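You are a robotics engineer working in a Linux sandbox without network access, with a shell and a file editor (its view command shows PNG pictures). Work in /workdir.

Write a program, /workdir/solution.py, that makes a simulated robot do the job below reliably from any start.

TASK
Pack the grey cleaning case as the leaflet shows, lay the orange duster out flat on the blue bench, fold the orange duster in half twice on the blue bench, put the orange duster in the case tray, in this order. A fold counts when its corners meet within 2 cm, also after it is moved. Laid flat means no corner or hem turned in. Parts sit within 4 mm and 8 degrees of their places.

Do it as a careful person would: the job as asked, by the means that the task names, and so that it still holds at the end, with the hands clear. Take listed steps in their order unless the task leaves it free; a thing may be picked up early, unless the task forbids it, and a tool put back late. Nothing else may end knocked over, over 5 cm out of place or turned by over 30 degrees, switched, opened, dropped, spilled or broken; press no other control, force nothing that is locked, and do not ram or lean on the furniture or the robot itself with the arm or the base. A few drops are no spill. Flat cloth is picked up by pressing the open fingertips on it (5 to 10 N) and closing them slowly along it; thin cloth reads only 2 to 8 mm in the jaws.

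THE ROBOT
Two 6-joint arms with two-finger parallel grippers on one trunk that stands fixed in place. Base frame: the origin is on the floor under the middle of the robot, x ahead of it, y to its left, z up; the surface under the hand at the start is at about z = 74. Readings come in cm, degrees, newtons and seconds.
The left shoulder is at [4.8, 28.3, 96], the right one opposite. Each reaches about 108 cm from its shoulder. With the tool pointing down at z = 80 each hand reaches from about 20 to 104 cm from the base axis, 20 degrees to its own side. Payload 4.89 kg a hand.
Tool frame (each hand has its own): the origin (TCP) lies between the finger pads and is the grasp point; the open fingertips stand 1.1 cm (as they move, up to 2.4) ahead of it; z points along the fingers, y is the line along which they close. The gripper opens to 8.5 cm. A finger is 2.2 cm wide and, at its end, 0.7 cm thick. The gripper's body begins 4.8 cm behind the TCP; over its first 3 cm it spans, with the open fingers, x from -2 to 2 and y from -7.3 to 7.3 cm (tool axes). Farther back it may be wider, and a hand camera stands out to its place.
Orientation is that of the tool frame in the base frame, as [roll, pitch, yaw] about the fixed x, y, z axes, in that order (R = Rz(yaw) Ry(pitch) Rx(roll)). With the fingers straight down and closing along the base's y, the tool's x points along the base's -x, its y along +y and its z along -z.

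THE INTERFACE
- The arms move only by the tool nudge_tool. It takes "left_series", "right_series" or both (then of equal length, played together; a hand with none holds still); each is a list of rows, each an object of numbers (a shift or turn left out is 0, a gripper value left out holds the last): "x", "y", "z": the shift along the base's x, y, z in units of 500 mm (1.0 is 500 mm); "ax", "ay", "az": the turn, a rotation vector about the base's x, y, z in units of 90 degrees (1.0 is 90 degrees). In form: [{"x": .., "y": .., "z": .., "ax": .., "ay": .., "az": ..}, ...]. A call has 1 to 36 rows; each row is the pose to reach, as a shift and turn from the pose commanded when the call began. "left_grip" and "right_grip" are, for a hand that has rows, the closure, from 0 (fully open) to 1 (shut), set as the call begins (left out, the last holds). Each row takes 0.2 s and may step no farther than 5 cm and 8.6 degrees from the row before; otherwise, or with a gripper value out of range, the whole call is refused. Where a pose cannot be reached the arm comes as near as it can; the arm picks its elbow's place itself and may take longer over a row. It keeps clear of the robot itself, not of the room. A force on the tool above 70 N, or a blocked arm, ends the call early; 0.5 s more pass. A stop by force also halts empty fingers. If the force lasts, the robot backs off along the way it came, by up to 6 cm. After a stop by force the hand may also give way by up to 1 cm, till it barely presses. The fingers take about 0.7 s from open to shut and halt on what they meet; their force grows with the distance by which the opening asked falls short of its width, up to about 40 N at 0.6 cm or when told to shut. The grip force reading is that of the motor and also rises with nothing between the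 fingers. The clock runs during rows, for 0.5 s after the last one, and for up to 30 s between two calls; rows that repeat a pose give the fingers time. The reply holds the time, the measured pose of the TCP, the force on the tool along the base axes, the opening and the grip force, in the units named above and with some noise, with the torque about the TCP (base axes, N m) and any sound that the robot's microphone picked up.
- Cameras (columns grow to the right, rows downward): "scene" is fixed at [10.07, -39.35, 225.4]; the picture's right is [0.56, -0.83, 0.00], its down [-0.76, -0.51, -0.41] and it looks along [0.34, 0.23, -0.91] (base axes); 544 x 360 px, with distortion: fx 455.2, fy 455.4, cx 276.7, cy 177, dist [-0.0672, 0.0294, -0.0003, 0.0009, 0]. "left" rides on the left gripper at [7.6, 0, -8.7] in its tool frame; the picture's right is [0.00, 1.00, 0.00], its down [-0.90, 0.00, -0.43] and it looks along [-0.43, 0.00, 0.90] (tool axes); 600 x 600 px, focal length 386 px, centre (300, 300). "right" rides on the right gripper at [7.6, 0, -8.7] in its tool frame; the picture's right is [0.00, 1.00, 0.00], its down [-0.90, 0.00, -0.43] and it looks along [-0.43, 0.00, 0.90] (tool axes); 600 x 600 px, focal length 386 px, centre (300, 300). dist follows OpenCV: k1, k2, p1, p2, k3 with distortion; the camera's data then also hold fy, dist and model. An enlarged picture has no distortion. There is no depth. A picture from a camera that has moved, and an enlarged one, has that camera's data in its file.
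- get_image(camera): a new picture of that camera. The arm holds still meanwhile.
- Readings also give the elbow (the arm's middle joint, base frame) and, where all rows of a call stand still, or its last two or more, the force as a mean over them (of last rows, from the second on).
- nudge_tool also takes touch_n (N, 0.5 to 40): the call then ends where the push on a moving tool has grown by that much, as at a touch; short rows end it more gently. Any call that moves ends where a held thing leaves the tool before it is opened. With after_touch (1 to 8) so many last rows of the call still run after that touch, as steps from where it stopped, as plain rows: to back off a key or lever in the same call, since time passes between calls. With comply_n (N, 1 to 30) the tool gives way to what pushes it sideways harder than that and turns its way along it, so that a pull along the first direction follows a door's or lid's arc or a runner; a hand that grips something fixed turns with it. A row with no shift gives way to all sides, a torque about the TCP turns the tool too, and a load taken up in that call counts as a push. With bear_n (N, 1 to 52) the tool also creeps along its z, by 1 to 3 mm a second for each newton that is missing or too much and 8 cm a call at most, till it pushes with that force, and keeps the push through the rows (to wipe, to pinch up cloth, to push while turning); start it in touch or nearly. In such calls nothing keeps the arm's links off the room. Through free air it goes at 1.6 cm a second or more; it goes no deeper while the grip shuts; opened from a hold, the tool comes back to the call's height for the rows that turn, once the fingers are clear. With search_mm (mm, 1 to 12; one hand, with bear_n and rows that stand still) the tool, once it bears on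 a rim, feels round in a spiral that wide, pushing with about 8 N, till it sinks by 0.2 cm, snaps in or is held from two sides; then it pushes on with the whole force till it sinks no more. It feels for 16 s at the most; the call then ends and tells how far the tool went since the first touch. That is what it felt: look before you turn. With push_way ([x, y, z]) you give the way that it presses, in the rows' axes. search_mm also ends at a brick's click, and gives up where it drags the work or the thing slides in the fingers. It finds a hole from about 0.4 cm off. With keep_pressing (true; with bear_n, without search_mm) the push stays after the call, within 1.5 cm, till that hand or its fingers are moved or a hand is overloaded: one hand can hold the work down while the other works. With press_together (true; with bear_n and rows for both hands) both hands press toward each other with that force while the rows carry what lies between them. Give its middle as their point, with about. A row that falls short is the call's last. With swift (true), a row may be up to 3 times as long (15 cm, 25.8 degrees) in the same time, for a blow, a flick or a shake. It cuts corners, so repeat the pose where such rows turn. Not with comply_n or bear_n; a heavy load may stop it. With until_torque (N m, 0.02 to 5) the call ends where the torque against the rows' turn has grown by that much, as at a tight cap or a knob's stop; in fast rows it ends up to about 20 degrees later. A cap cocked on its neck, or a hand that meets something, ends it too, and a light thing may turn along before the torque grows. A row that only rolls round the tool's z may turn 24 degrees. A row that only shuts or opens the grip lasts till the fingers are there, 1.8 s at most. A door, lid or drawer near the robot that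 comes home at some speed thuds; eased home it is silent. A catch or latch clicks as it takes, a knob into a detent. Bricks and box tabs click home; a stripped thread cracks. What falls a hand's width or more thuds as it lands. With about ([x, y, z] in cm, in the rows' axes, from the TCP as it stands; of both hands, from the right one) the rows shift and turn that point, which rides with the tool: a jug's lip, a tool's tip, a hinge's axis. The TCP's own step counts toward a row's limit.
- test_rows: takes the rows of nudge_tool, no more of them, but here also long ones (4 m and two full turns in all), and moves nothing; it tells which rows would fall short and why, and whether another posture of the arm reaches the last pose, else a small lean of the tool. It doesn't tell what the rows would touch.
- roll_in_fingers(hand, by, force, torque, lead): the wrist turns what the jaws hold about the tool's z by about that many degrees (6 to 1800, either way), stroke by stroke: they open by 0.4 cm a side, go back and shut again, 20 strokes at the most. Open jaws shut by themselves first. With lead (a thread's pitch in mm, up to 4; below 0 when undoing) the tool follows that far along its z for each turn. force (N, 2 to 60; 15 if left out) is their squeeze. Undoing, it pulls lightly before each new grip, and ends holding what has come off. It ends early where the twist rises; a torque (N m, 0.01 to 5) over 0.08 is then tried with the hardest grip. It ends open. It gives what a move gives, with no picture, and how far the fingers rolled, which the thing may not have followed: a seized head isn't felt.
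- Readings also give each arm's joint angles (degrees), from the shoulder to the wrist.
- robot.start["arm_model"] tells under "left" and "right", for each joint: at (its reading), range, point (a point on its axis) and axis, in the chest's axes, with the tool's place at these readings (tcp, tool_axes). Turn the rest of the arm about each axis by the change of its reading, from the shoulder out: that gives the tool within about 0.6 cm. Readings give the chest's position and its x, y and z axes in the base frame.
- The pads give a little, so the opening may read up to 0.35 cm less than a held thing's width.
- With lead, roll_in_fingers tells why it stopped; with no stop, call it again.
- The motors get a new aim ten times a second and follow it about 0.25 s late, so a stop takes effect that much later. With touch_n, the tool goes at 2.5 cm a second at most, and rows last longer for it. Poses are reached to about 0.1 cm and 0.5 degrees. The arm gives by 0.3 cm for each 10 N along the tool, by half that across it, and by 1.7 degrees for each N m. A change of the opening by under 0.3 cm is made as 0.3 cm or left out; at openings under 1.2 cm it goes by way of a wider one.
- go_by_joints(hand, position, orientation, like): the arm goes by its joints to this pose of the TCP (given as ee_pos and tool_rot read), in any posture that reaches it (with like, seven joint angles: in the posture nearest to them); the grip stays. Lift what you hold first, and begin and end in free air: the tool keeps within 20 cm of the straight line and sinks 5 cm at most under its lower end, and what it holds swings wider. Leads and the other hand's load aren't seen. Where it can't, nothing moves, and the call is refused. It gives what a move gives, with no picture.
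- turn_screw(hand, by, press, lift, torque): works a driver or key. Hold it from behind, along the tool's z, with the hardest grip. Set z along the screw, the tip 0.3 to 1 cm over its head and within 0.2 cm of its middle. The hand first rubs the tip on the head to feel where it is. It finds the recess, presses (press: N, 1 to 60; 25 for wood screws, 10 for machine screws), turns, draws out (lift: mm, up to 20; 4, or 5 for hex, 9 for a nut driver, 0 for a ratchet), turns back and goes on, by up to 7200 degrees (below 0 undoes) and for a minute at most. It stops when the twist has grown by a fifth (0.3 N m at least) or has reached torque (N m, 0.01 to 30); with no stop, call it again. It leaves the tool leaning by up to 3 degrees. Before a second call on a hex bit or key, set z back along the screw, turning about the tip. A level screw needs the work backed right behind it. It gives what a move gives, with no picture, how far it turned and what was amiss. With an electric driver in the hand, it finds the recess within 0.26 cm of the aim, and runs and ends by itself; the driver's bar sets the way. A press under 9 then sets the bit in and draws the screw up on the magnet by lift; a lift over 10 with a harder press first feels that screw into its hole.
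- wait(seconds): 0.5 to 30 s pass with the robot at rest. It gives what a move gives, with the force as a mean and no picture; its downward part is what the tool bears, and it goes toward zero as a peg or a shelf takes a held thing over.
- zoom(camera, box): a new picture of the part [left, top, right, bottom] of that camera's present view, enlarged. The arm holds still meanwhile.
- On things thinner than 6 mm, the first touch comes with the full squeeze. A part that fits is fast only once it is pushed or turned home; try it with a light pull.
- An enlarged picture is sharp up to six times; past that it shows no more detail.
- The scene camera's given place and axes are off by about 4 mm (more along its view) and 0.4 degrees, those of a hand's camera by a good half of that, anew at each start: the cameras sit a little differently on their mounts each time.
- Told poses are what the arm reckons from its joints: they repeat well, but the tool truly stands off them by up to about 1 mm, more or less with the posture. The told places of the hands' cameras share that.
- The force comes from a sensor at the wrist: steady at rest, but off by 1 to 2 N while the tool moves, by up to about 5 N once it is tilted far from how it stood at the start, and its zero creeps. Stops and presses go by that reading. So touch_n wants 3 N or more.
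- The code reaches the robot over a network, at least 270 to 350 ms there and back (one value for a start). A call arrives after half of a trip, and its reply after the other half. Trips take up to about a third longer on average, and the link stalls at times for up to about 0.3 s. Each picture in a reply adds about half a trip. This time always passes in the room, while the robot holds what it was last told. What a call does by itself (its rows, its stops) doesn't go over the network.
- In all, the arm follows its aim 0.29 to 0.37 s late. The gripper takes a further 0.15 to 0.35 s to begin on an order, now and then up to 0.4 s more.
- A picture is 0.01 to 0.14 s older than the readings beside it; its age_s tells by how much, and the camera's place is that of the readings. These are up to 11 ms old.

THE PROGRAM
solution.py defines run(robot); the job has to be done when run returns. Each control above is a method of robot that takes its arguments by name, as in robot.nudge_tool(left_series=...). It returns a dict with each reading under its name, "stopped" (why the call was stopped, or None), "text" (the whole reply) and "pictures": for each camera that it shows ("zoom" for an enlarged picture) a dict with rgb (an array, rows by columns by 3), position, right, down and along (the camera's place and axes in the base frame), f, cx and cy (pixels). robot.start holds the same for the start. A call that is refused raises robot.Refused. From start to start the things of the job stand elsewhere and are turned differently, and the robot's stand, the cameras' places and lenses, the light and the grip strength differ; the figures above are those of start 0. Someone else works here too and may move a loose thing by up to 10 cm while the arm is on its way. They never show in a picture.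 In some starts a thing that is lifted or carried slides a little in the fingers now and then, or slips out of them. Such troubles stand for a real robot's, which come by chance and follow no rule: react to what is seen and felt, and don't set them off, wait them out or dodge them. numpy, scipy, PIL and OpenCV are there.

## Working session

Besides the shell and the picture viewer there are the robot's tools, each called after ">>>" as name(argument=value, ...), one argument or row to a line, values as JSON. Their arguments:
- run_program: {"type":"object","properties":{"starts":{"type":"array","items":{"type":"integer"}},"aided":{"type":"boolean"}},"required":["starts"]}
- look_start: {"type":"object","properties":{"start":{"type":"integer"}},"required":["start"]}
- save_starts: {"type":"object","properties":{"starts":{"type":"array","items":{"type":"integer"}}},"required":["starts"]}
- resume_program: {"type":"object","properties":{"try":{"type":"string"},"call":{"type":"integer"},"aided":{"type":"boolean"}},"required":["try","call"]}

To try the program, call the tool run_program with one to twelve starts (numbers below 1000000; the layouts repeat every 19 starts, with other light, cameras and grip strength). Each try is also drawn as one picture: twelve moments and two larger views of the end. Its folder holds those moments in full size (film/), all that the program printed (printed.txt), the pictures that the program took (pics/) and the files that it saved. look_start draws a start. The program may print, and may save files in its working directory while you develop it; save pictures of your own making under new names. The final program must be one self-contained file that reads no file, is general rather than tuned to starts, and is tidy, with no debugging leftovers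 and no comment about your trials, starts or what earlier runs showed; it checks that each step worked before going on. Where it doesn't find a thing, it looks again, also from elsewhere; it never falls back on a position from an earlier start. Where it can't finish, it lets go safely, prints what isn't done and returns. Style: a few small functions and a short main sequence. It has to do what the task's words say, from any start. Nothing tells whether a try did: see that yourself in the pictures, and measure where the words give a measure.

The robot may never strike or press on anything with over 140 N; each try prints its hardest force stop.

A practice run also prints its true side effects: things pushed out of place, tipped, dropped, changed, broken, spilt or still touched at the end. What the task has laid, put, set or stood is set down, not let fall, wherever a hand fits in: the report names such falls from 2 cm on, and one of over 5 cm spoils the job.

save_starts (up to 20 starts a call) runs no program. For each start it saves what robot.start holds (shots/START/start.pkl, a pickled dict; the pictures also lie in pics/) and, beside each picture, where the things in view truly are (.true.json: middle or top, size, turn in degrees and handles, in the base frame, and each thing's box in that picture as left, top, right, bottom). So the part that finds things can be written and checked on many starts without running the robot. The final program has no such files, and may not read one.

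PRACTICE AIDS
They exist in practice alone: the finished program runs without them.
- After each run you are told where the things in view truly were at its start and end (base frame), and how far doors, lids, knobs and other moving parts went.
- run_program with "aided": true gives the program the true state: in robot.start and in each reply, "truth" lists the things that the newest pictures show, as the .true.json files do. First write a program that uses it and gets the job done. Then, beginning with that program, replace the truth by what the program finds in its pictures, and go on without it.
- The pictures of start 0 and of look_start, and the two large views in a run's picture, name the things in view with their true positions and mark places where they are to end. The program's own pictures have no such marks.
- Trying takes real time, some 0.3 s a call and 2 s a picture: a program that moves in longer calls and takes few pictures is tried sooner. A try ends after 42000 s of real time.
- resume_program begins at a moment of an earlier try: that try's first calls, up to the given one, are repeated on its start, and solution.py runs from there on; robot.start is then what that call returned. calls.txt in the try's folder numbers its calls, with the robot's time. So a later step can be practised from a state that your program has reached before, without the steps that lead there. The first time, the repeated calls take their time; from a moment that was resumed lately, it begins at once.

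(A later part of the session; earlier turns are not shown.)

```bash
cd /workdir/dev; cat p2_pack.py
```

```text
# ---------------------------------------------------------------- packing

TRAVEL_Z = 91.0
LOOKOUT_Z = 116.0
HOVER = 2.7
YAW_RANGE = {"left": (-150, 110), "right": (-110, 150)}
# Lookouts of the left and the right hand, from the case's middle.
SURVEY_SPOTS = (((-8, 66), (-6, 18)), ((2, 46), (4, 4)), ((-18, 80), (-14, 34)), ((16, 74), (12, 36)))


def parked(hand, case):
    return (at([46, 50], LOOKOUT_Z) if hand == "left" else in_case(case, [-10, -10, LOOKOUT_Z])), tool()


def withdraw(rig):
    """Draw low hands back along their fingers, to above everything on the bench."""
    for hand in HANDS:
        position, rotation = rig.pose(hand)
        if position[2] < TRAVEL_Z + 5:
            back = position - rotation.apply([0, 0, 9])
            rig.go(hand, (back, rotation), (at(back, max(back[2], TRAVEL_Z + 8)), rotation))


def locate_case(rig, empty):
    """Look for the case from above with the right hand; the sockets of these parts are empty."""
    for spot in ((48, -36), (58, -30), (44, -44), (54, -20)):
        rig.go("right", (at(spot, LOOKOUT_Z), tool()), settle=1)
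        view = rig.look("right")
        case = find_case(view)
        if case is not None:
            return fit_case(view, case, empty)[0] if empty else case
    raise Failed("the case is not in sight")


def track_case(rig, case, empty):
    """The case's place, measured anew if it has been moved."""
    withdraw(rig)
    rig.move({hand: [parked(hand, case)] for hand in HANDS}, gaps=dict.fromkeys(HANDS, OPEN))
    change = locate_case(rig, []) - case
    log("case moved", change.round(1))
    return case if norm(change[:2]) < 1.2 and abs(change[2]) < 3.5 else locate_case(rig, empty)


def calibrate_on_case(rig, case):
    """Measure the right camera's mounting on the empty sockets; returns the case's refined place."""
    views = []
    for yaw, offset in ((-70, (0, -3, 20)), (0, (2, 0, 14)), (90, (0, 8, 22)), (90, (-6, 4, 12))):
        pose = in_case(case, np.add([SOCKET_ROW, 0, CASE_TOP], offset)), tool(case[2] + yaw)
        rig.go("right", pose, settle=1)
        views.append(rig.look_at("right", in_case(case, socket_rims(PARTS)[0]), 45))
    rig.mount["right"], case = calibrate(views, case)
    return case


def survey(rig, case, parts, first):
    """Look over the bench with both hands, from more places until the first of the parts is found."""
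    views = []
    withdraw(rig)
    for spots, least in zip(np.roll(SURVEY_SPOTS, -first, axis=0), (SURE, SURE, SURE, LIKELY)):
        rig.move({hand: [(at(case[:2] + spot, LOOKOUT_Z), tool())] for hand, spot in zip(HANDS, spots)},
                 gaps=dict.fromkeys(HANDS, OPEN), settle=1)
        views += [rig.look(hand) for hand in HANDS]
        seen = Survey(deepcopy(views), case, parts, least)
        if parts[0] in seen.places:
            return seen
    raise Failed(f"the {parts[0].name} is not in sight")


def grasp_pose(part, place, yaw, along):
    """The tool pose that takes a standing part by its top, or a lying one `along` from its foot."""
    if stands(place):
        rotation, tips = swing(UP, place.axis) * tool(yaw), place.foot + part.hold * place.axis
    else:
        flat = bearing(place.axis)
        rotation = swing(heading(flat), place.axis) * tool(yaw + wrap(flat - yaw, 180))
        tips = place.foot + along * place.axis + rotation.apply([0, 0, min(radius(part) - 0.25, 1.2)])
    return tips - rotation.apply([0, 0, tip_length(2 * radius(part))]), rotation


def overhead(part, place, yaw):
    """The tool pose that has the camera above the part, with all of it in view."""
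    return at(middle(part, place) + (7.6 if stands(place) else 4.5) * heading(yaw), TRAVEL_Z), tool(yaw)


def clears_packed(seen, part, position, rotation):
    """Whether the gripper's body, at this pose, stays off the parts that stand in their sockets."""
    body = position + rotation.apply(list(product((-2, 2), np.linspace(-6.5, 6.5, 9), [-4.8])))
    return all(((norm((body - seat(seen.case, other).foot)[:, :2]) > radius(other) + 1)
                | (body[:, 2] > SOCKET_FLOOR + length(other))).all() for other in PARTS[:PARTS.index(part)])


def choose_grasp(seen, hand, part, options):
    """Of these (yaw, along), the first within reach that leaves the fingers room, or None."""
    place, ranked = seen.places[part], []
    rooms = seen.room(part), seen.room(part, low=True)
    fingers = list(product((-0.6, 0.6), np.outer((1, -1), radius(part) + np.array([0.2, 0.8, 1.5, 3, 4.5])).ravel(), [0]))
    for rank, (yaw, along) in enumerate(options):
        position, rotation = grasp_pose(part, place, yaw, along)
        tips = position + rotation.apply([0, 0, tip_length(2 * radius(part))])
        low = not stands(place) and tips[2] - 1.1 * abs(place.axis[2]) < CASE_TOP
        gaps = seen.plan.value(rooms[int(low)], tips + rotation.apply(fingers)).reshape(4, 5).min(axis=0)
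        if (YAW_RANGE[hand][0] < yaw < YAW_RANGE[hand][1] and reaches(hand, position, rotation)
                and reaches(hand, *overhead(part, place, yaw)) and gaps[0] > 0 and gaps[1:3].min() > 0.6
                and (hand == "right" or position[1] > seen.case[1]) and clears_packed(seen, part, position, rotation)):
            ranked.append((min(gaps[1:].min(), 3.0) - 0.02 * rank, yaw, along))
    return max(ranked)[1:] if ranked else None


def free_spot(seen, part):
    """A clear spot on the bench near the case that both hands reach."""
    room = np.minimum(seen.room(part, low=True), seen.inside + 2) * ~over_case(seen.case, seen.plan.cells)
    spots = seen.plan.points(BENCH_Z)[::4, ::4].reshape(-1, 3)
    merit = np.minimum(room[::4, ::4].ravel(), 10) - 0.1 * norm(spots - in_case(seen.case, [0, 22, BENCH_Z]))
    return next(spot for spot in spots[np.argsort(-merit)]
                if reaches("right", spot + 3 * UP, tool()) and reaches("left", at(spot + [2, -9, 0], TRAVEL_Z), tool(-90)))


def holds_part(rig, hand):
    return hand in rig.held and 0.7 < rig.gap(hand) < 5


def hold(rig, hand, part, place):
    """Shut the fingers on a part at this place, and note how it sits in them."""
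    rig.grip({hand: 0}, rows=2)
    position, rotation = rig.pose(hand)
    rig.held[hand] = Place(rotation.inv().apply(place.foot - position), rotation.inv().apply(place.axis))
    log("gripped", rig.gap(hand), rig.state[f"{hand}_gripper_force"])
    if not holds_part(rig, hand):
        raise Failed(f"the {hand} hand missed the {part.name}")


def held_place(rig, hand):
    position, rotation = rig.pose(hand)
    return Place(position + rotation.apply(rig.held[hand].foot), rotation.apply(rig.held[hand].axis))


def with_foot_at(rig, hand, foot, rotation):
    """The tool pose that brings the held part's foot there."""
    return foot - rotation.apply(rig.held[hand].foot), rotation


def carry(rig, hand, part, *feet, rotation=None, **options):
    """Take the held part's foot through these points."""
    rotation = rig.rotation(hand) if rotation is None else rotation
    stopped = rig.go(hand, *(with_foot_at(rig, hand, foot, rotation) for foot in feet), **options)
    if not holds_part(rig, hand) or stopped and "touch_n" not in options:
        raise Failed(f"the {part.name} did not get where it was carried")


def low_way(seen, part, start, end):
    """Points for the held part's foot: close over the bench, around or else over what is in the way."""
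    room, clearance = seen.room(part), 5.0 if stands(start) else 12.0
    aside, ways = unit(np.cross(UP, end - start.foot)), []
    count = int(norm(end - start.foot) / 8) + 1
    for detour in (0, 5, -5, 10, -10):
        via = (start.foot + end) / 2 + detour * aside
        way = np.concatenate([np.linspace(start.foot, via, count, endpoint=False), np.linspace(via, end, count + 1)])
        levels = np.where(over_case(seen.case, way, CASE_SIZE + 5), CASE_TOP + HOVER, BENCH_Z + HOVER)
        levels[seen.plan.value(room, way) < clearance] = BENCH_Z + 11
        way[:, 2] = maximum_filter(levels, 3)
        cost = way[:, 2].mean() + 0.05 * abs(detour) + 9 * (detour != 0 and seen.plan.value(seen.inside, via) < 10)
        ways.append((cost, way))
    way = min(ways, key=lambda option: option[0])[1]
    way[:2, 2] = np.maximum(way[:2, 2], start.foot[2] + 1)
    return way[[0, *range(len(way))]]


def transport(rig, hand, part, seen, feet, rotation):
    """Lift the held part and take its foot through these points, checking at the first that it has not slid down."""
    way, width = low_way(seen, part, held_place(rig, hand), feet[0]), rig.gap(hand)
    turns = [tool(*angles) for angles in np.linspace(tool_angles(hand, rig.rotation(hand)), tool_angles(hand, rotation), len(way))]
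    for steps in filter(None, (list(zip(way, turns)), list(product(feet[1:], [rotation])))):
        if rig.go(hand, *(with_foot_at(rig, hand, *step) for step in steps), settle=1) or not holds_part(rig, hand):
            raise Failed(f"the {part.name} did not get where it was carried")
        foot, axis = rig.held[hand]
        if rig.gap(hand) < width - 0.2 and axis[2] < -0.7:
            rig.held[hand] = Place(foot - axis * (length(part) - part.hold - 1), axis)
            raise Failed(f"the {part.name} slid in the fingers")


def release(rig, hand, part):
    rig.grip({hand: 2 * radius(part) + 1.6}, rows=2)
    del rig.held[hand]
    rig.shift(hand, rig.rotation(hand).apply([0, 0, -10]))


def set_down(rig, hand, part, seen):
    """Put the held part on a clear spot; a lying part ends with its top toward the right."""
    spot, axis = free_spot(seen, part), rig.held[hand].axis
    if axis[2] > -0.7:
        rotation = tool(90 * np.sign(axis[0]))
        spot = spot + radius(part) * UP - rotation.apply(axis) * length(part) / 2
    else:
        rotation = tool(30, 60) if part is BRUSH else tool()
    transport(rig, hand, part, seen, [spot + HOVER * UP], rotation)
    carry(rig, hand, part, spot - 4 * UP, touch_n=3.5)
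    release(rig, hand, part)


def at_case(part, seen):
    return over_case(seen.case, middle(part, seen.places[part]), CASE_SIZE + 8)


def look_closely(rig, hand, part, seen):
    """The part's place on the bench from an enlarged picture."""
    place = seen.places[part]
    view = seen.tidy(rig.look_at(hand, np.concatenate(solids(part, place)), 45), part)
    (score, place), *reversed_fit = (fit_part([view], part, guess, 6) for guess in either_way(part, place))
    log(f"close look {part.name} {score:.2f}", np.round([*middle(part, place), bearing(place.axis)], 2), [round(f[0], 2) for f in reversed_fit])
    if score < max([0.4] + [fit[0] for fit in reversed_fit]):
        raise Failed(f"the {part.name} is not where it was thought to be")
    return place


def take(rig, hand, part, seen, grasp):
    """Grip the part where it rests."""
    position, rotation = overhead(part, seen.places[part], grasp[0])
    rig.move({hand: [(position + 10 * UP, rotation), (position, rotation)],
              OTHER[hand]: [parked(OTHER[hand], seen.case)] * 2}, settle=1)
    place = seen.places[part] if at_case(part, seen) else look_closely(rig, hand, part, seen)
    position, rotation = grasp_pose(part, place, *grasp)
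    depth = length(part) - part.hold if stands(place) else 2 * radius(part)
    clear = position - rotation.apply([0, 0, depth + 1])
    rig.go(hand, (at(clear, max(clear[2], TRAVEL_Z - 2)), rotation), (clear, rotation),
           gap=2 * radius(part) + 1.8, settle=2)
    rig.go(hand, (position, rotation), touch_n=4)
    if norm(rig.position(hand) - position) > 0.9:
        raise Failed(f"something is in the way at the {part.name}")
    hold(rig, hand, part, place)
    if part is BRUSH and not stands(place) and rig.gap(hand) > 1.4:
        hold(rig, hand, part, Place(place.foot - 0.2 * UP, place.axis))


def inspect(rig, hand, part, seen):
    """Find the part's place in space from two close pictures, as it may lean or lie on something."""
    centre, views = middle(part, seen.places[part]), []
    side = bearing((in_case(seen.case, [TRAY_MIDDLE, 0, 0]) - centre) * (1 if over_case(seen.case, centre) else -1))
    rig.go(OTHER[hand], parked(OTHER[hand], seen.case))
    for angle in (side - 40, side + 40):
        rig.go(hand, (at(centre + [3, 0, 0] + [6, 8.5, 0] * heading(angle), TRAVEL_Z + 7), tool()), settle=1)
        views.append(seen.tidy(rig.look(hand), part))
    score, place = find_part(views, seen.case, part, lambda point: norm(point - centre) < 12)
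    if place is not None:
        loose = fit_part(views, part, place, 3, free=True)[1]
        log("loose", round(best_likeness(views, part, loose), 2), np.round([*middle(part, loose), *loose.axis], 1))
        score, place = max((score, place), (best_likeness(views, part, loose) - 0.12, loose), key=lambda fit: fit[0])
    if score < LIKELY:
        raise Failed(f"the {part.name} is not where it was thought to be")
    seen.places[part] = place


def drag_clear(rig, hand, part, seen):
    """Roll or draw a lying part away from what it lies against, with the fingertips on it."""
    place, room = seen.places[part], seen.room(part, low=True)
    top = middle(part, place) + (radius(part) + tip_length(0)) * UP
    across = unit(np.cross(UP, place.axis))
    way = max((across, -across), key=lambda way: seen.plan.value(room, top + np.outer([2.5, 5], way)).sum())
    rotation = tool(wrap(bearing(across), 180))
    for trail in np.clip(seen.plan.value(room, top) - 0.25, 0.7, 2.0) - np.array([0, 0.35]):
        start = top + (1.1 - trail) * way
        rig.go(hand, (at(start, TRAVEL_Z + 4), rotation), (start + 4 * UP, rotation), gap=0)
        rig.go(hand, (start - 1.5 * UP, rotation), touch_n=3)
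        log("drag", np.round(rig.position(hand) - top, 2), way.round(1), trail)
        if rig.position(hand)[2] < top[2] + 0.7:
            rig.press([hand], 5)
            return rig.shift(hand, (4 if part is BRUSH else 2 * trail) * way, speed=4, bear_n=5)


def relay(rig, part, seen):
    """Move the part to where it can be taken better."""
    place = seen.places[part]
    if stands(place):
        options = [(yaw, 0) for yaw in sorted(range(-90, 91, 15), key=abs)]
    else:
        options = [(wrap(bearing(place.axis) + flip), length(part) * share)
                   for share in (0.45, 0.3, 0.6, 0.15, 0.7) for flip in (0, 180)]
    for hand in HANDS:
        grasp = choose_grasp(seen, hand, part, options)
        if grasp:
            take(rig, hand, part, seen, grasp)
            return set_down(rig, hand, part, seen)
    if stands(place):
        raise Failed(f"the {part.name} is out of reach")
    drag_clear(rig, nearer_hand(middle(part, place)), part, seen)


def nearer_hand(point):
    return "left" if point[1] > 0 else "right"


def hand_over(rig, part, seen):
    """Pass a part that the left hand took lying to the right hand, which takes it by its top."""
    foot = free_spot(seen, part) + [0, 4, 11]
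    transport(rig, "left", part, seen, [foot], tool(-90))
    axis, rotation = tool(90, 45).apply(-UP), tool(90, 45)
    rig.move({"left": [with_foot_at(rig, "left", foot, tool(-90, 45))],
              "right": [(foot + (length(part) + 8) * axis, rotation)]}, gaps={"right": 2 * radius(part) + 2.4})
    if not holds_part(rig, "left"):
        raise Failed(f"the {part.name} slipped out of the left hand")
    place = held_place(rig, "left")
    position = place.foot + place.axis * (part.hold + tip_length(2 * radius(part)))
    rig.go("right", (position + (length(part) - part.hold + 1) * axis, rotation), settle=1)
    if rig.go("right", (position, rotation), touch_n=5):
        raise Failed(f"the {part.name} sits askew in the left hand")
    hold(rig, "right", part, place)
    release(rig, "left", part)
    foot = held_place(rig, "right").foot
    rig.move({"left": [parked("left", seen.case)], "right": [with_foot_at(rig, "right", foot, tool(90))]})


def lower_into_socket(rig, part, foot, rotation):
    """Lower the held part till it touches, feel for the socket if it has stopped too high; returns where its foot is."""
    carry(rig, "right", part, at(foot, CASE_TOP + HOVER - 0.4), rotation=rotation, settle=1)
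    carry(rig, "right", part, foot - 1.2 * UP, rotation=rotation, touch_n=4)
    touched = held_place(rig, "right").foot[2]
    log("lowered", part.name, np.round(held_place(rig, "right").foot - foot, 2), rig.state["right_force"])
    if touched > SOCKET_FLOOR + 1.2:
        rig.grip({"right": 0}, rows=3, bear_n=8, search_mm=10)
        log("searched", np.round(held_place(rig, "right").foot - foot, 2))
        if held_place(rig, "right").foot[2] > max(SOCKET_FLOOR + 1.2, touched - 2.2):
            raise Failed(f"the {part.name} did not go into its socket")
    return held_place(rig, "right").foot


def insert(rig, part, seen):
    """Carry the part over its socket, look again and seat it."""
    yaw = 0 if part is BRUSH and rig.gap("right") > 1.4 else 90
    way = [(SOCKET_ROW - 12, 12), (SOCKET_ROW - 8, part.socket), (SOCKET_ROW, part.socket)]
    way = way[int(over_case(seen.case, held_place(rig, "right").foot)):]
    transport(rig, "right", part, seen, [in_case(seen.case, [*point, CASE_TOP + HOVER]) for point in way],
              tool(yaw + seen.case[2]))
    view = seen.tidy(rig.look("right"), part)
    blank_out(view, part, held_place(rig, "right"))
    case, contrast = fit_case(view, seen.case, PARTS[PARTS.index(part):][:3])
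    log("case", np.round(case, 2), round(contrast, 2), truth("grey cleaning case") and truth("grey cleaning case")["centre"])
    if contrast > 0.1:
        seen.case = case
    foot = seat(seen.case, part).foot
    seen.case = seen.case + at(lower_into_socket(rig, part, foot, tool(yaw + seen.case[2])) - foot, 0)
    release(rig, "right", part)


def is_seated(rig, case, part):
    rig.go("right", (in_case(case, [SOCKET_ROW - 12, part.socket, TRAVEL_Z + 6]), tool()), settle=1)
    return shows_seated(rig.look("right"), case, part)


def pack_part(rig, part, seen, careful):
    """One step toward packing the part; returns whether that was the last, into its socket."""
    if careful or at_case(part, seen):
        inspect(rig, nearer_hand(seen.places[part].foot), part, seen)
    place = seen.places[part]
    if stands(place):
        hand, options = "right", [(yaw, 0) for yaw in sorted(range(-45, 140, 15), key=lambda yaw: abs(yaw - 85))]
    else:
        hand, options = "left", [(bearing(place.axis), along) for along in (2.5, 1.5, 3.5) if along < part.hold - 1.9]
    grasp = choose_grasp(seen, hand, part, options)
    log("grasp", hand, grasp)
    if grasp is None:
        relay(rig, part, seen)
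        return False
    take(rig, hand, part, seen, grasp)
    if hand == "left":
        hand_over(rig, part, seen)
    insert(rig, part, seen)
    return True


def put_back(rig, part, seen):
    """After a failed step: set down the part, if a hand still holds it, and open the fingers."""
    for hand in ("right", "left"):
        if holds_part(rig, hand):
            try:
                set_down(rig, hand, part, seen)
            except Failed:
                if holds_part(rig, hand):
                    rig.shift(hand, -20 * UP, touch_n=3.5)
                    release(rig, hand, part)
    rig.held.clear()
    rig.grip({hand: max(rig.gap(hand), 2.5) for hand in HANDS}, rows=2)


def pack(rig):
    """Put the parts in their sockets in the leaflet's order; returns the case's place."""
    case = calibrate_on_case(rig, locate_case(rig, PARTS))
    for index, part in enumerate(PARTS):
        failures = 0
        for _ in range(20):
            seen = survey(rig, case, PARTS[index:], failures // 2)
            try:
                packed = pack_part(rig, part, seen, failures % 3 == 2)
            except Failed as failure:
                log("FAILED:", failure, rig.gap("left"), rig.gap("right"))
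                put_back(rig, part, seen)
                packed, failures = False, failures + 1
            case = track_case(rig, seen.case, PARTS[index + 1:])
            if packed and is_seated(rig, case, part):
                break
        else:
            raise Failed(f"the {part.name} is not packed")
    return case
```

```bash
cd /workdir/dev; cat p3_cloth.py
```

```text
# ---------------------------------------------------------------- seeing the duster

DUSTER_SIDE = 29.1
# outline: points 0.25 cm apart; frame: the smallest rectangle around it; corners: its points nearest the frame's. All anticlockwise.
Duster = namedtuple("Duster", "outline centre area frame corners")
# A corner of the outline, the direction into the cloth from it, and its angle.
Tip = namedtuple("Tip", "point inward angle index")
# Where the duster is worked on: the middle of the clear bench that both hands reach, and the bench's edge before it.
Site = namedtuple("Site", "case middle edge")


def trace(view, z):
    """The duster as it shows on the level z, and whether all of it is in view; None if it does not show."""
    vivid = (view.colours == ORANGE) & (view.warm + 3 * view.green > 1.05)
    mask = largest(cv2.morphologyEx(vivid.astype(np.uint8), cv2.MORPH_OPEN, np.ones((3, 3))))
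    if mask.sum() < 1500:
        return None, False
    contour = max(cv2.findContours(mask.astype(np.uint8), cv2.RETR_EXTERNAL, cv2.CHAIN_APPROX_NONE)[0], key=len)
    points = gaussian_filter1d(view.on_level(contour[:, 0], z), 1.0, axis=0, mode="wrap")
    area = cv2.contourArea(points[:, :2].astype(np.float32), oriented=True)
    points = points[::int(np.sign(area))]
    along = np.cumsum(norm(points - np.roll(points, 1, axis=0)))
    outline = np.stack([np.interp(np.arange(0, along[-1], 0.25), along, column) for column in points.T], axis=1)
    middle_xy, size, yaw = cv2.minAreaRect(outline[:, :2].astype(np.float32))
    frame = at(middle_xy, z) + turn("z", yaw).apply(np.array([[1, 1, 0], [-1, 1, 0], [-1, -1, 0], [1, -1, 0]]) * at(size, 0) / 2)
    corners = np.array([outline[np.argmax(outline @ heading(yaw + 45 + 90 * k))] for k in range(4)])
    hidden = np.pad(view.colours == UNSEEN, 1, constant_values=True).astype(np.uint8)
    whole = not (cv2.dilate(hidden, np.ones((7, 7)))[1:-1, 1:-1] & mask).any()
    return Duster(outline, at(middle_xy, z), abs(area), frame, corners), whole


def look_down(rig, case, spot, height):
    """A picture of the bench around the spot, taken by the right hand if it reaches."""
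    poses = {hand: (at(spot + [-0.11 * height, 0.1 * height * SIDE[hand], 0], BENCH_Z + height), tool()) for hand in HANDS}
    hand = "right" if reaches("right", *poses["right"]) else "left"
    rig.move({hand: [poses[hand]], OTHER[hand]: [parked(OTHER[hand], case)]}, gaps=dict.fromkeys(HANDS, OPEN), settle=1)
    return rig.look(hand)


def find_site(rig, case):
    """Measure the bench's front edge beside the case."""
    withdraw(rig)
    y = max(case[1] + 47, 10)
    plan = Plan((10, y - 25), (80, y + 15), 0.1)
    for back in (3, 13):
        colours = plan.colours([look_down(rig, case, at([case[0] - back, y - 8], BENCH_Z), 47)], BENCH_Z)[0]
        first = int(np.median(np.argmax(plan.opened(colours == BENCH, 1.5), axis=0)))
        if first > 10 and np.mean(colours[first - 10] != UNSEEN) > 0.5:
            edge = at([plan.cells[first, 0, 0], y], BENCH_Z)
            log("edge", edge)
            return Site(case, edge + [18.5, 0, 0], edge)
    raise Failed("the bench's edge is not in sight")


def see_duster(rig, case, spot, height=47, level=BENCH_Z):
    """Look for the duster at the spot, then all over the bench."""
    withdraw(rig)
    for spot in [spot] + [at(case[:2] + offset, BENCH_Z) for offset in ((0, 45), (10, 70), (-3, 5), (20, 40))]:
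        for _ in range(3):
            duster, whole = trace(look_down(rig, case, spot, height), level + 0.2)
            if duster is None or whole:
                break
            spot, height = duster.centre, 47
        if duster and duster.outline[:, 0].max() > case[0] - 16:
            log("duster", round(duster.area), "sides", np.round(sides(duster), 1), np.round(norm(duster.corners[:2] - duster.corners[2:]), 1), brief_truth())
            return duster
    raise Failed("the duster is not in sight on the bench")


def sides(duster):
    return norm(np.roll(duster.corners, -1, axis=0) - duster.corners)


def tips(duster):
    """The outline's corners."""
    ahead, behind = (np.roll(duster.outline, shift, axis=0) - duster.outline for shift in (-14, 14))
    angles = np.degrees(np.arctan2(np.cross(ahead, behind)[:, 2], np.sum(ahead * behind, axis=1))) % 360
    sharpest = (angles == -maximum_filter(-angles, 21, mode="wrap")) & (angles < 140)
    return [Tip(duster.outline[i], unit(ahead[i] + behind[i]), angles[i], i) for i in np.flatnonzero(sharpest)]


def frame_sides(duster):
    return norm(duster.frame - np.roll(duster.frame, 1, axis=0))


def lacks(duster):
    """How far the outline stays from each of the frame's corners."""
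    return np.array([norm(duster.outline - corner).min() for corner in duster.frame])


def share(duster):
    """How much of the duster's area shows."""
    return duster.area / DUSTER_SIDE ** 2


def lies_flat(duster, lack):
    """Whether the outline is the whole square, but for this much at a corner."""
    return frame_sides(duster).min() > DUSTER_SIDE - 0.9 and share(duster) > 0.93 and lacks(duster).max() < lack


# ---------------------------------------------------------------- handling the duster

PINCH_GAP = 4.0
PINCH_FORCE = 8.0
SLIDING_FORCE = 5.0
# How far from the cloth's edge it is pinched.
FLAP = 4.0
DICE = np.random.default_rng(1)
# Seconds on the robot's clock after which the job is given up.
TIME_LIMIT = 8000.0


def tips_at(hand, point, rotation, gap=0.0):
    """The tool pose that has the fingertips at the point, leaning outward if that is needed to reach it."""
    axis = unit(np.cross(point - [6, 42 * SIDE[hand], 0], UP))
    for lean in range(0, 41, 5):
        leaning = Rotation.from_rotvec(lean * axis, degrees=True) * rotation
        position = point - leaning.apply([0, 0, tip_length(gap)])
        if reaches(hand, position, leaning):
            return position, leaning
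    return point - rotation.apply([0, 0, tip_length(gap)]), rotation


def closing_along(direction, prefer):
    """The yaw, nearest the preferred one, at which the fingers close along this direction."""
    return prefer + wrap(bearing(direction) - 90 - prefer, 180)


def fingertips(rig, hand):
    return rig.position(hand) + rig.rotation(hand).apply([0, 0, tip_length(rig.gap(hand))])


def holds_cloth(rig, hand):
    return 0.04 < rig.gap(hand) < 3


def clamp(rig, hands):
    """Fingers that have halted on soft cloth without squeezing it are shut once more."""
    weak = [hand for hand in hands if rig.state[f"{hand}_gripper_force"] < 15]
    if weak:
        rig.grip({hand: rig.gap(hand) + 0.35 for hand in weak})
        rig.grip(dict.fromkeys(weak, 0))
    return weak


def reach_down(rig, case, grips, gap):
    """Bring each hand's fingertips to just above its (spot, rotation); returns their poses there."""
    centre = np.mean([spot for spot, _ in grips.values()], axis=0)
    routes = {hand: [tips_at(hand, spot + 16 * UP + 5 * unit(spot - centre), rotation, gap),
                     *(tips_at(hand, spot + height * UP, rotation, gap) for height in (8, 1))]
              for hand, (spot, rotation) in grips.items()}
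    if rig.move({hand: routes.get(hand, [parked(hand, case)] * 3) for hand in HANDS}, gaps=dict.fromkeys(grips, gap), settle=1):
        raise Failed("the hands do not get to the duster")
    return {hand: route[-1] for hand, route in routes.items()}


def pinch(rig, case, grips, gap=PINCH_GAP, layers=1):
    """Press each hand's open fingertips on the cloth at its (spot, rotation) and close them on a ridge of it."""
    above = reach_down(rig, case, grips, gap)
    empty = list(grips)
    for wider in (1, 1.5, None):
        rig.press(empty, PINCH_FORCE)
        rig.grip(dict.fromkeys(empty, 0), rows=3, bear_n=PINCH_FORCE)
        weak = clamp(rig, empty)
        log("pinched", {h: (np.round(grips[h][0][:2], 1).tolist(), rig.gap(h), rig.state[h + "_gripper_force"], h in weak) for h in empty})
        empty = [hand for hand in empty if rig.gap(hand) < 0.135 * layers]
        if not empty:
            return
        if wider:
            rig.move({hand: [above[hand]] for hand in empty}, gaps=dict.fromkeys(empty, gap + wider), settle=4)
    raise Failed("the fingers did not pick up the duster")


def carry_cloth(rig, routes, **options):
    """Take the fingertips through these (point, rotation), and check that they still hold the cloth."""
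    stopped = rig.move({hand: [tips_at(hand, *step) for step in route] for hand, route in routes.items()}, **options)
    if not all(holds_cloth(rig, hand) for hand in routes) or stopped and "touch_n" not in options:
        raise Failed("the duster slipped out of the fingers")


def tilted(rotation, toward, degrees):
    """The tool's rotation with its fingers swung toward this level direction."""
    return Rotation.from_rotvec(degrees * np.cross(toward, UP), degrees=True) * rotation


class Hem:
    """An edge of the duster that both hands have just pinched; `line` is the bearing from the right hand to the left."""

    def __init__(self, rig):
        left, right = (fingertips(rig, hand) for hand in HANDS)
        self.rig, self.middle, self.width, self.line = rig, (left + right) / 2, norm(left - right), bearing(left - right)
        self.line = 90 + wrap(self.line - 90)
        self.rotations = {hand: turn("z", -self.line) * rig.rotation(hand) for hand in HANDS}

    def carry(self, points, lines=None, tilts=0, **options):
        """Take the edge's middle through these points; `tilts` point the fingers toward the robot."""
        steps = list(zip(points, *(np.broadcast_to(values, len(points)) for values in (self.line if lines is None else lines, tilts))))
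        carry_cloth(self.rig, {hand: [(point + SIDE[hand] * self.width / 2 * heading(line),
                                       tilted(turn("z", line) * rotation, heading(line + 90), tilt)) for point, line, tilt in steps]
                               for hand, rotation in self.rotations.items()}, **options)
        self.middle, self.line = steps[-1][:2]

    def lift(self, top):
        """Lift the edge to this point, turning it square to the robot on the way."""
        shares = np.linspace(0.2, 1, 5)
        self.carry(self.middle + np.outer(shares, top - self.middle) + np.outer(1 - shares, 6 * UP),
                   np.linspace(self.line, 90, len(shares)))

    def draw_taut(self):
        """Part the hands until the edge pulls at them, and leave it a little slack from then on."""
        self.width = DUSTER_SIDE - 1
        self.carry([self.middle], touch_n=3)
        self.width = norm(fingertips(self.rig, "left") - fingertips(self.rig, "right")) - 0.4
        log("taut", round(self.width + 0.4, 1), [(self.rig.gap(h), self.rig.state[h + "_force"][1]) for h in HANDS], corner_span())


def let_go(rig, hands, gap=PINCH_GAP):
    rig.grip(dict.fromkeys(hands, gap), rows=2)
    rig.move({hand: [(rig.position(hand) + 10 * UP, rig.rotation(hand))] for hand in hands})


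def put_cloth_down(rig, site):
    """After a failed step: bring what the hands still hold over the bench, lower it, let go and part the hands."""
    holding = [hand for hand in HANDS if holds_cloth(rig, hand)]
    if any(rig.position(hand)[2] > BENCH_Z + 4 for hand in holding):
        start = np.mean([fingertips(rig, hand) for hand in holding], axis=0)
        route = (at(start, max(start[2], BENCH_Z + 18)), site.middle + [8, 0, 18], site.middle + [8, 0, 2])
        rig.move({hand: [(rig.position(hand) + point - start, rig.rotation(hand)) for point in route] if hand in holding
                  else [(rig.position(hand) + [0, 8 * SIDE[hand], 20], rig.rotation(hand)), *[parked(hand, site.case)] * 2]
                  for hand in HANDS})
    rig.grip(dict.fromkeys(HANDS, PINCH_GAP), rows=2)
    if rig.position("left")[1] < rig.position("right")[1] + 15:
        rig.move({hand: [(rig.position(hand) + [0, 10 * SIDE[hand], 2], rig.rotation(hand))] for hand in HANDS})
    withdraw(rig)


def lay_route(end, way, hang, drag):
    """Fingertip points that sweep a cloth hanging this far onto the bench and draw it along the way to the end."""
    steps = ((hang + drag + 3, hang + 2), (hang + drag - 2, hang - 3), (0, FLAP - 1.2), (0, 0.7))
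    return [end - way * back + UP * height for back, height in steps]


def draw_out(rig, site, duster, whim):
    """Hang the duster from one of its tips and lay it out along the bench; `whim` varies the choice of the tip."""
    options = [(norm(tip.point - duster.centre) - 0.08 * max(tip.angle, 90) + 2 * SIDE[hand] * tip.inward[1]
                + whim * DICE.normal(), hand, tip)
               for tip, hand in product(tips(duster), HANDS) if reaches(hand, tip.point + 6 * UP, tool())
               and (hand == "right" or not over_case(site.case, tip.point))]
    if not options:
        raise Failed("the duster is out of reach")
    _, hand, tip = max(options, key=lambda option: option[0])
    way, spot = heading(-90 * SIDE[hand]), tip.point + FLAP * tip.inward
    if over_case(site.case, spot):
        spot = in_case(site.case, [TRAY_MIDDLE - 2, 0, TRAY_FLOOR + 0.5])
    log("draw", whim, hand, np.round(tip.point, 1))
    change = wrap(bearing(way) - bearing(tip.inward), 180)
    yaw = closing_along(tip.inward, -change / 2)
    pinch(rig, site.case, {hand: (spot, tool(yaw))})
    route = lay_route(site.middle + 15 * way, way, 36, 10)
    route = [((spot + duster.centre) / 2 + 22 * UP, tool(yaw))] + [(point, tool(yaw + change)) for point in route]
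    carry_cloth(rig, {hand: route})
    let_go(rig, [hand])


def hem_merit(duster, first, second, held):
    """How much the outline from one tip on to another looks like a whole hem, other than the one last `held`."""
    between = np.roll(duster.outline, -first.index, axis=0)[:(second.index - first.index) % len(duster.outline)]
    chord = second.point - first.point
    bulge = abs(np.cross(unit(chord), between - first.point)[:, 2]).mean()
    span, again = norm(chord) - DUSTER_SIDE, outward(first.point, second.point) @ held
    shortness, sameness = np.interp(share(duster), (0.7, 0.9), (0.5, 2)), np.interp(again, (-1, 0.5, 0.8), (-1.5, 0.7, 5))
    return -max(-shortness * span, 3 * (span - 0.8)) - bulge - sameness - 0.08 * (abs(first.angle - 90) + abs(second.angle - 90))


def likeliest_hem(duster, held, whim):
    """The two tips, anticlockwise, that most look like the ends of a hem; or None."""
    options = [(hem_merit(duster, first, second, held) + whim * DICE.normal(), first.point, second.point)
               for first, second in permutations(tips(duster), 2) if norm(first.point - second.point) > 19]
    merit, *ends = max(options, key=lambda option: option[0], default=[-99])
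    log("hem", round(merit, 1), whim, np.round(ends, 1).tolist())
    return ends if merit > -6 - 10 * share(duster) else None


def outward(first, second):
    """The direction out of the cloth from its edge between two points, taken anticlockwise."""
    return unit(np.cross(second - first, UP))


def tucked_hem(duster):
    """The ends of the hem that has the turned-in corner and faces the robot most."""
    corners = np.roll(duster.frame, 1 - np.argmax(lacks(duster)), axis=0)
    log("hem tucked", lacks(duster).round(1), corners[1].round(1), 0, 0)
    return min((corners[:2], corners[1:3]), key=lambda ends: outward(*ends)[0])


def facing_grips(left, right, inset, lean=0):
    """Pinches for both hands on the line between two points, closing across it; the cameras face out if they can."""
    grips = {}
    for hand, end, other in (("left", left, right), ("right", right, left)):
        spot, yaw = end + inset * unit(other - end), bearing(other - end)
        usable = reaches(hand, *tips_at(hand, spot, tool(yaw, lean)))
        grips[hand] = spot, tool(yaw, lean) if usable else tool(yaw + 180, -lean)
    return grips


def spread(rig, site, duster, ends, way):
    """Hang the duster from a hem, draw it taut and lay it out this way.

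    Laid toward the robot and past the bench's edge, the held flap falls open when it is let go.
    """
    past_edge = share(duster) > 0.7 and way[0] < 0
    left, right = (end - FLAP * outward(*ends) for end in ends[::-int(np.sign(way[0]))])
    pinch(rig, site.case, facing_grips(left, right, 2.3))
    hem = Hem(rig)
    hem.width = min(hem.width, DUSTER_SIDE - 6)
    end = -0.5 if past_edge else 30 if way[0] > 0 else 10
    route = lay_route(site.edge + [end, 0, 0], way, DUSTER_SIDE - 1 - FLAP, 8 if past_edge else 3)
    hem.lift(route[0])
    hem.draw_taut()
    hem.carry(route[1:], speed=18)
    let_go(rig, HANDS, 5)


def draw_in(rig, site, duster):
    """Press on the far corners and draw the duster back from the bench's edge."""
    corners = duster.corners[np.argsort(-duster.corners[:, 0])[:2]]
    spots = [corner + 4.5 * unit(duster.centre - corner) for corner in corners]
    if abs(spots[0][1] - spots[1][1]) > 14 and spots[1][0] > site.edge[0] + 3:
        spots = dict(zip(HANDS, sorted(spots, key=lambda spot: -spot[1])))
    else:
        spots = {nearer_hand(spots[0]): spots[0]}
    rig.move({hand: [tips_at(hand, spots[hand] + height * UP, tool(-45 * SIDE[hand])) if hand in spots else parked(hand, site.case)
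                     for height in (14, 1)] for hand in HANDS}, gaps=dict.fromkeys(spots, 0), settle=1)
    rig.press(spots, 5)
    distance = np.clip(site.edge[0] + DUSTER_SIDE + 4 - corners[1, 0], 4, 14)
    rig.move({hand: [(rig.position(hand) + [distance, 0, 0], rig.rotation(hand))] for hand in spots}, speed=8, bear_n=5)


def smooth(rig, corners, centre, arch):
    """Stroke a corner outward with each hand, press it flat, and arch it between the fingers to take out its curl."""
    gap, inward = 3.2, {hand: unit(centre - corner) for hand, corner in zip(HANDS, corners)}
    for steps, speed in ((((5.6, 9), (8, 2)), 22), (((8, 0.95), (5.6, 0.65), (2.6, 0.65)), 6)):
        rig.move({hand: [tips_at(hand, at(corner + inset * way, BENCH_Z + height), tool(closing_along(way, -90 * SIDE[hand])), gap)
                         for inset, height in steps] for (hand, way), corner in zip(inward.items(), corners)},
                 speed=speed, gaps=dict.fromkeys(HANDS, gap))
    rig.press(HANDS, 6)
    rig.grip(dict.fromkeys(HANDS, gap - arch), rows=3, bear_n=6)
    rig.play({hand: [(rig.position(hand) - arch / 2 * way, rig.rotation(hand))] * 3 for hand, way in inward.items()},
             dict.fromkeys(HANDS, gap), bear_n=6)
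    rig.move({hand: [(rig.position(hand) + 8 * UP, rig.rotation(hand))] for hand in HANDS})


def corner_pairs(duster):
    """The near and the far pair of the frame's corners, each from left to right."""
    left, right = (half[np.argsort(half[:, 0])] for half in np.split(duster.frame[np.argsort(-duster.frame[:, 1])], 2))
    return np.stack([left, right], axis=1)


def lay_flat(rig, site, spot):
    """Spread the duster until it lies flat; returns it. Steps that gain nothing make the next choice more varied."""
    held, best, idle, draws, smoothed = np.zeros(3), 0, 0, 0, False
    while rig.state["clock"] < TIME_LIMIT:
        duster, spot = see_duster(rig, site.case, spot), site.middle
        if share(duster) > 0.88: log("SQ", smoothed, round(share(duster), 3), frame_sides(duster)[:2].round(1), lacks(duster).round(1), duster.frame[:, :2].round(1).tolist(), corners_all())
        if smoothed and lies_flat(duster, 1.25):
            return duster
        smoothed = not smoothed and lies_flat(duster, 3.2)
        try:
            if duster.outline[:, 0].min() < site.edge[0] + 0.3:
                smoothed = False
                draw_in(rig, site, duster)
            elif smoothed:
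                log("smooth")
                for corners, arch in zip(corner_pairs(duster), (1.1, 1.6)):
                    smooth(rig, corners, duster.centre, arch)
            else:
                best, idle = (share(duster), 0) if share(duster) > best + 0.04 else (best, idle + 1)
                patience = np.interp(share(duster), (0.33, 0.34, 0.8), (-1, 2, 6))
                if idle <= patience and held[0] < 0 and lies_flat(duster, 5) and DICE.random() < 0.8:
                    spread(rig, site, duster, tucked_hem(duster), held)
                elif idle <= patience and (ends := likeliest_hem(duster, held, 0.7 * idle)):
                    held, way = outward(*ends), heading(0 if outward(*ends)[0] > 0 else 180)
                    spread(rig, site, duster, ends, way)
                    held = way
                else:
                    held, best, draws = np.zeros(3), 0, draws + 1
                    draw_out(rig, site, duster, 3 * (draws > 2))
        except Failed as failure:
            log("FAILED:", failure)
            put_cloth_down(rig, site)
    raise Failed("the duster is not laid flat, folded and stowed in time")
```

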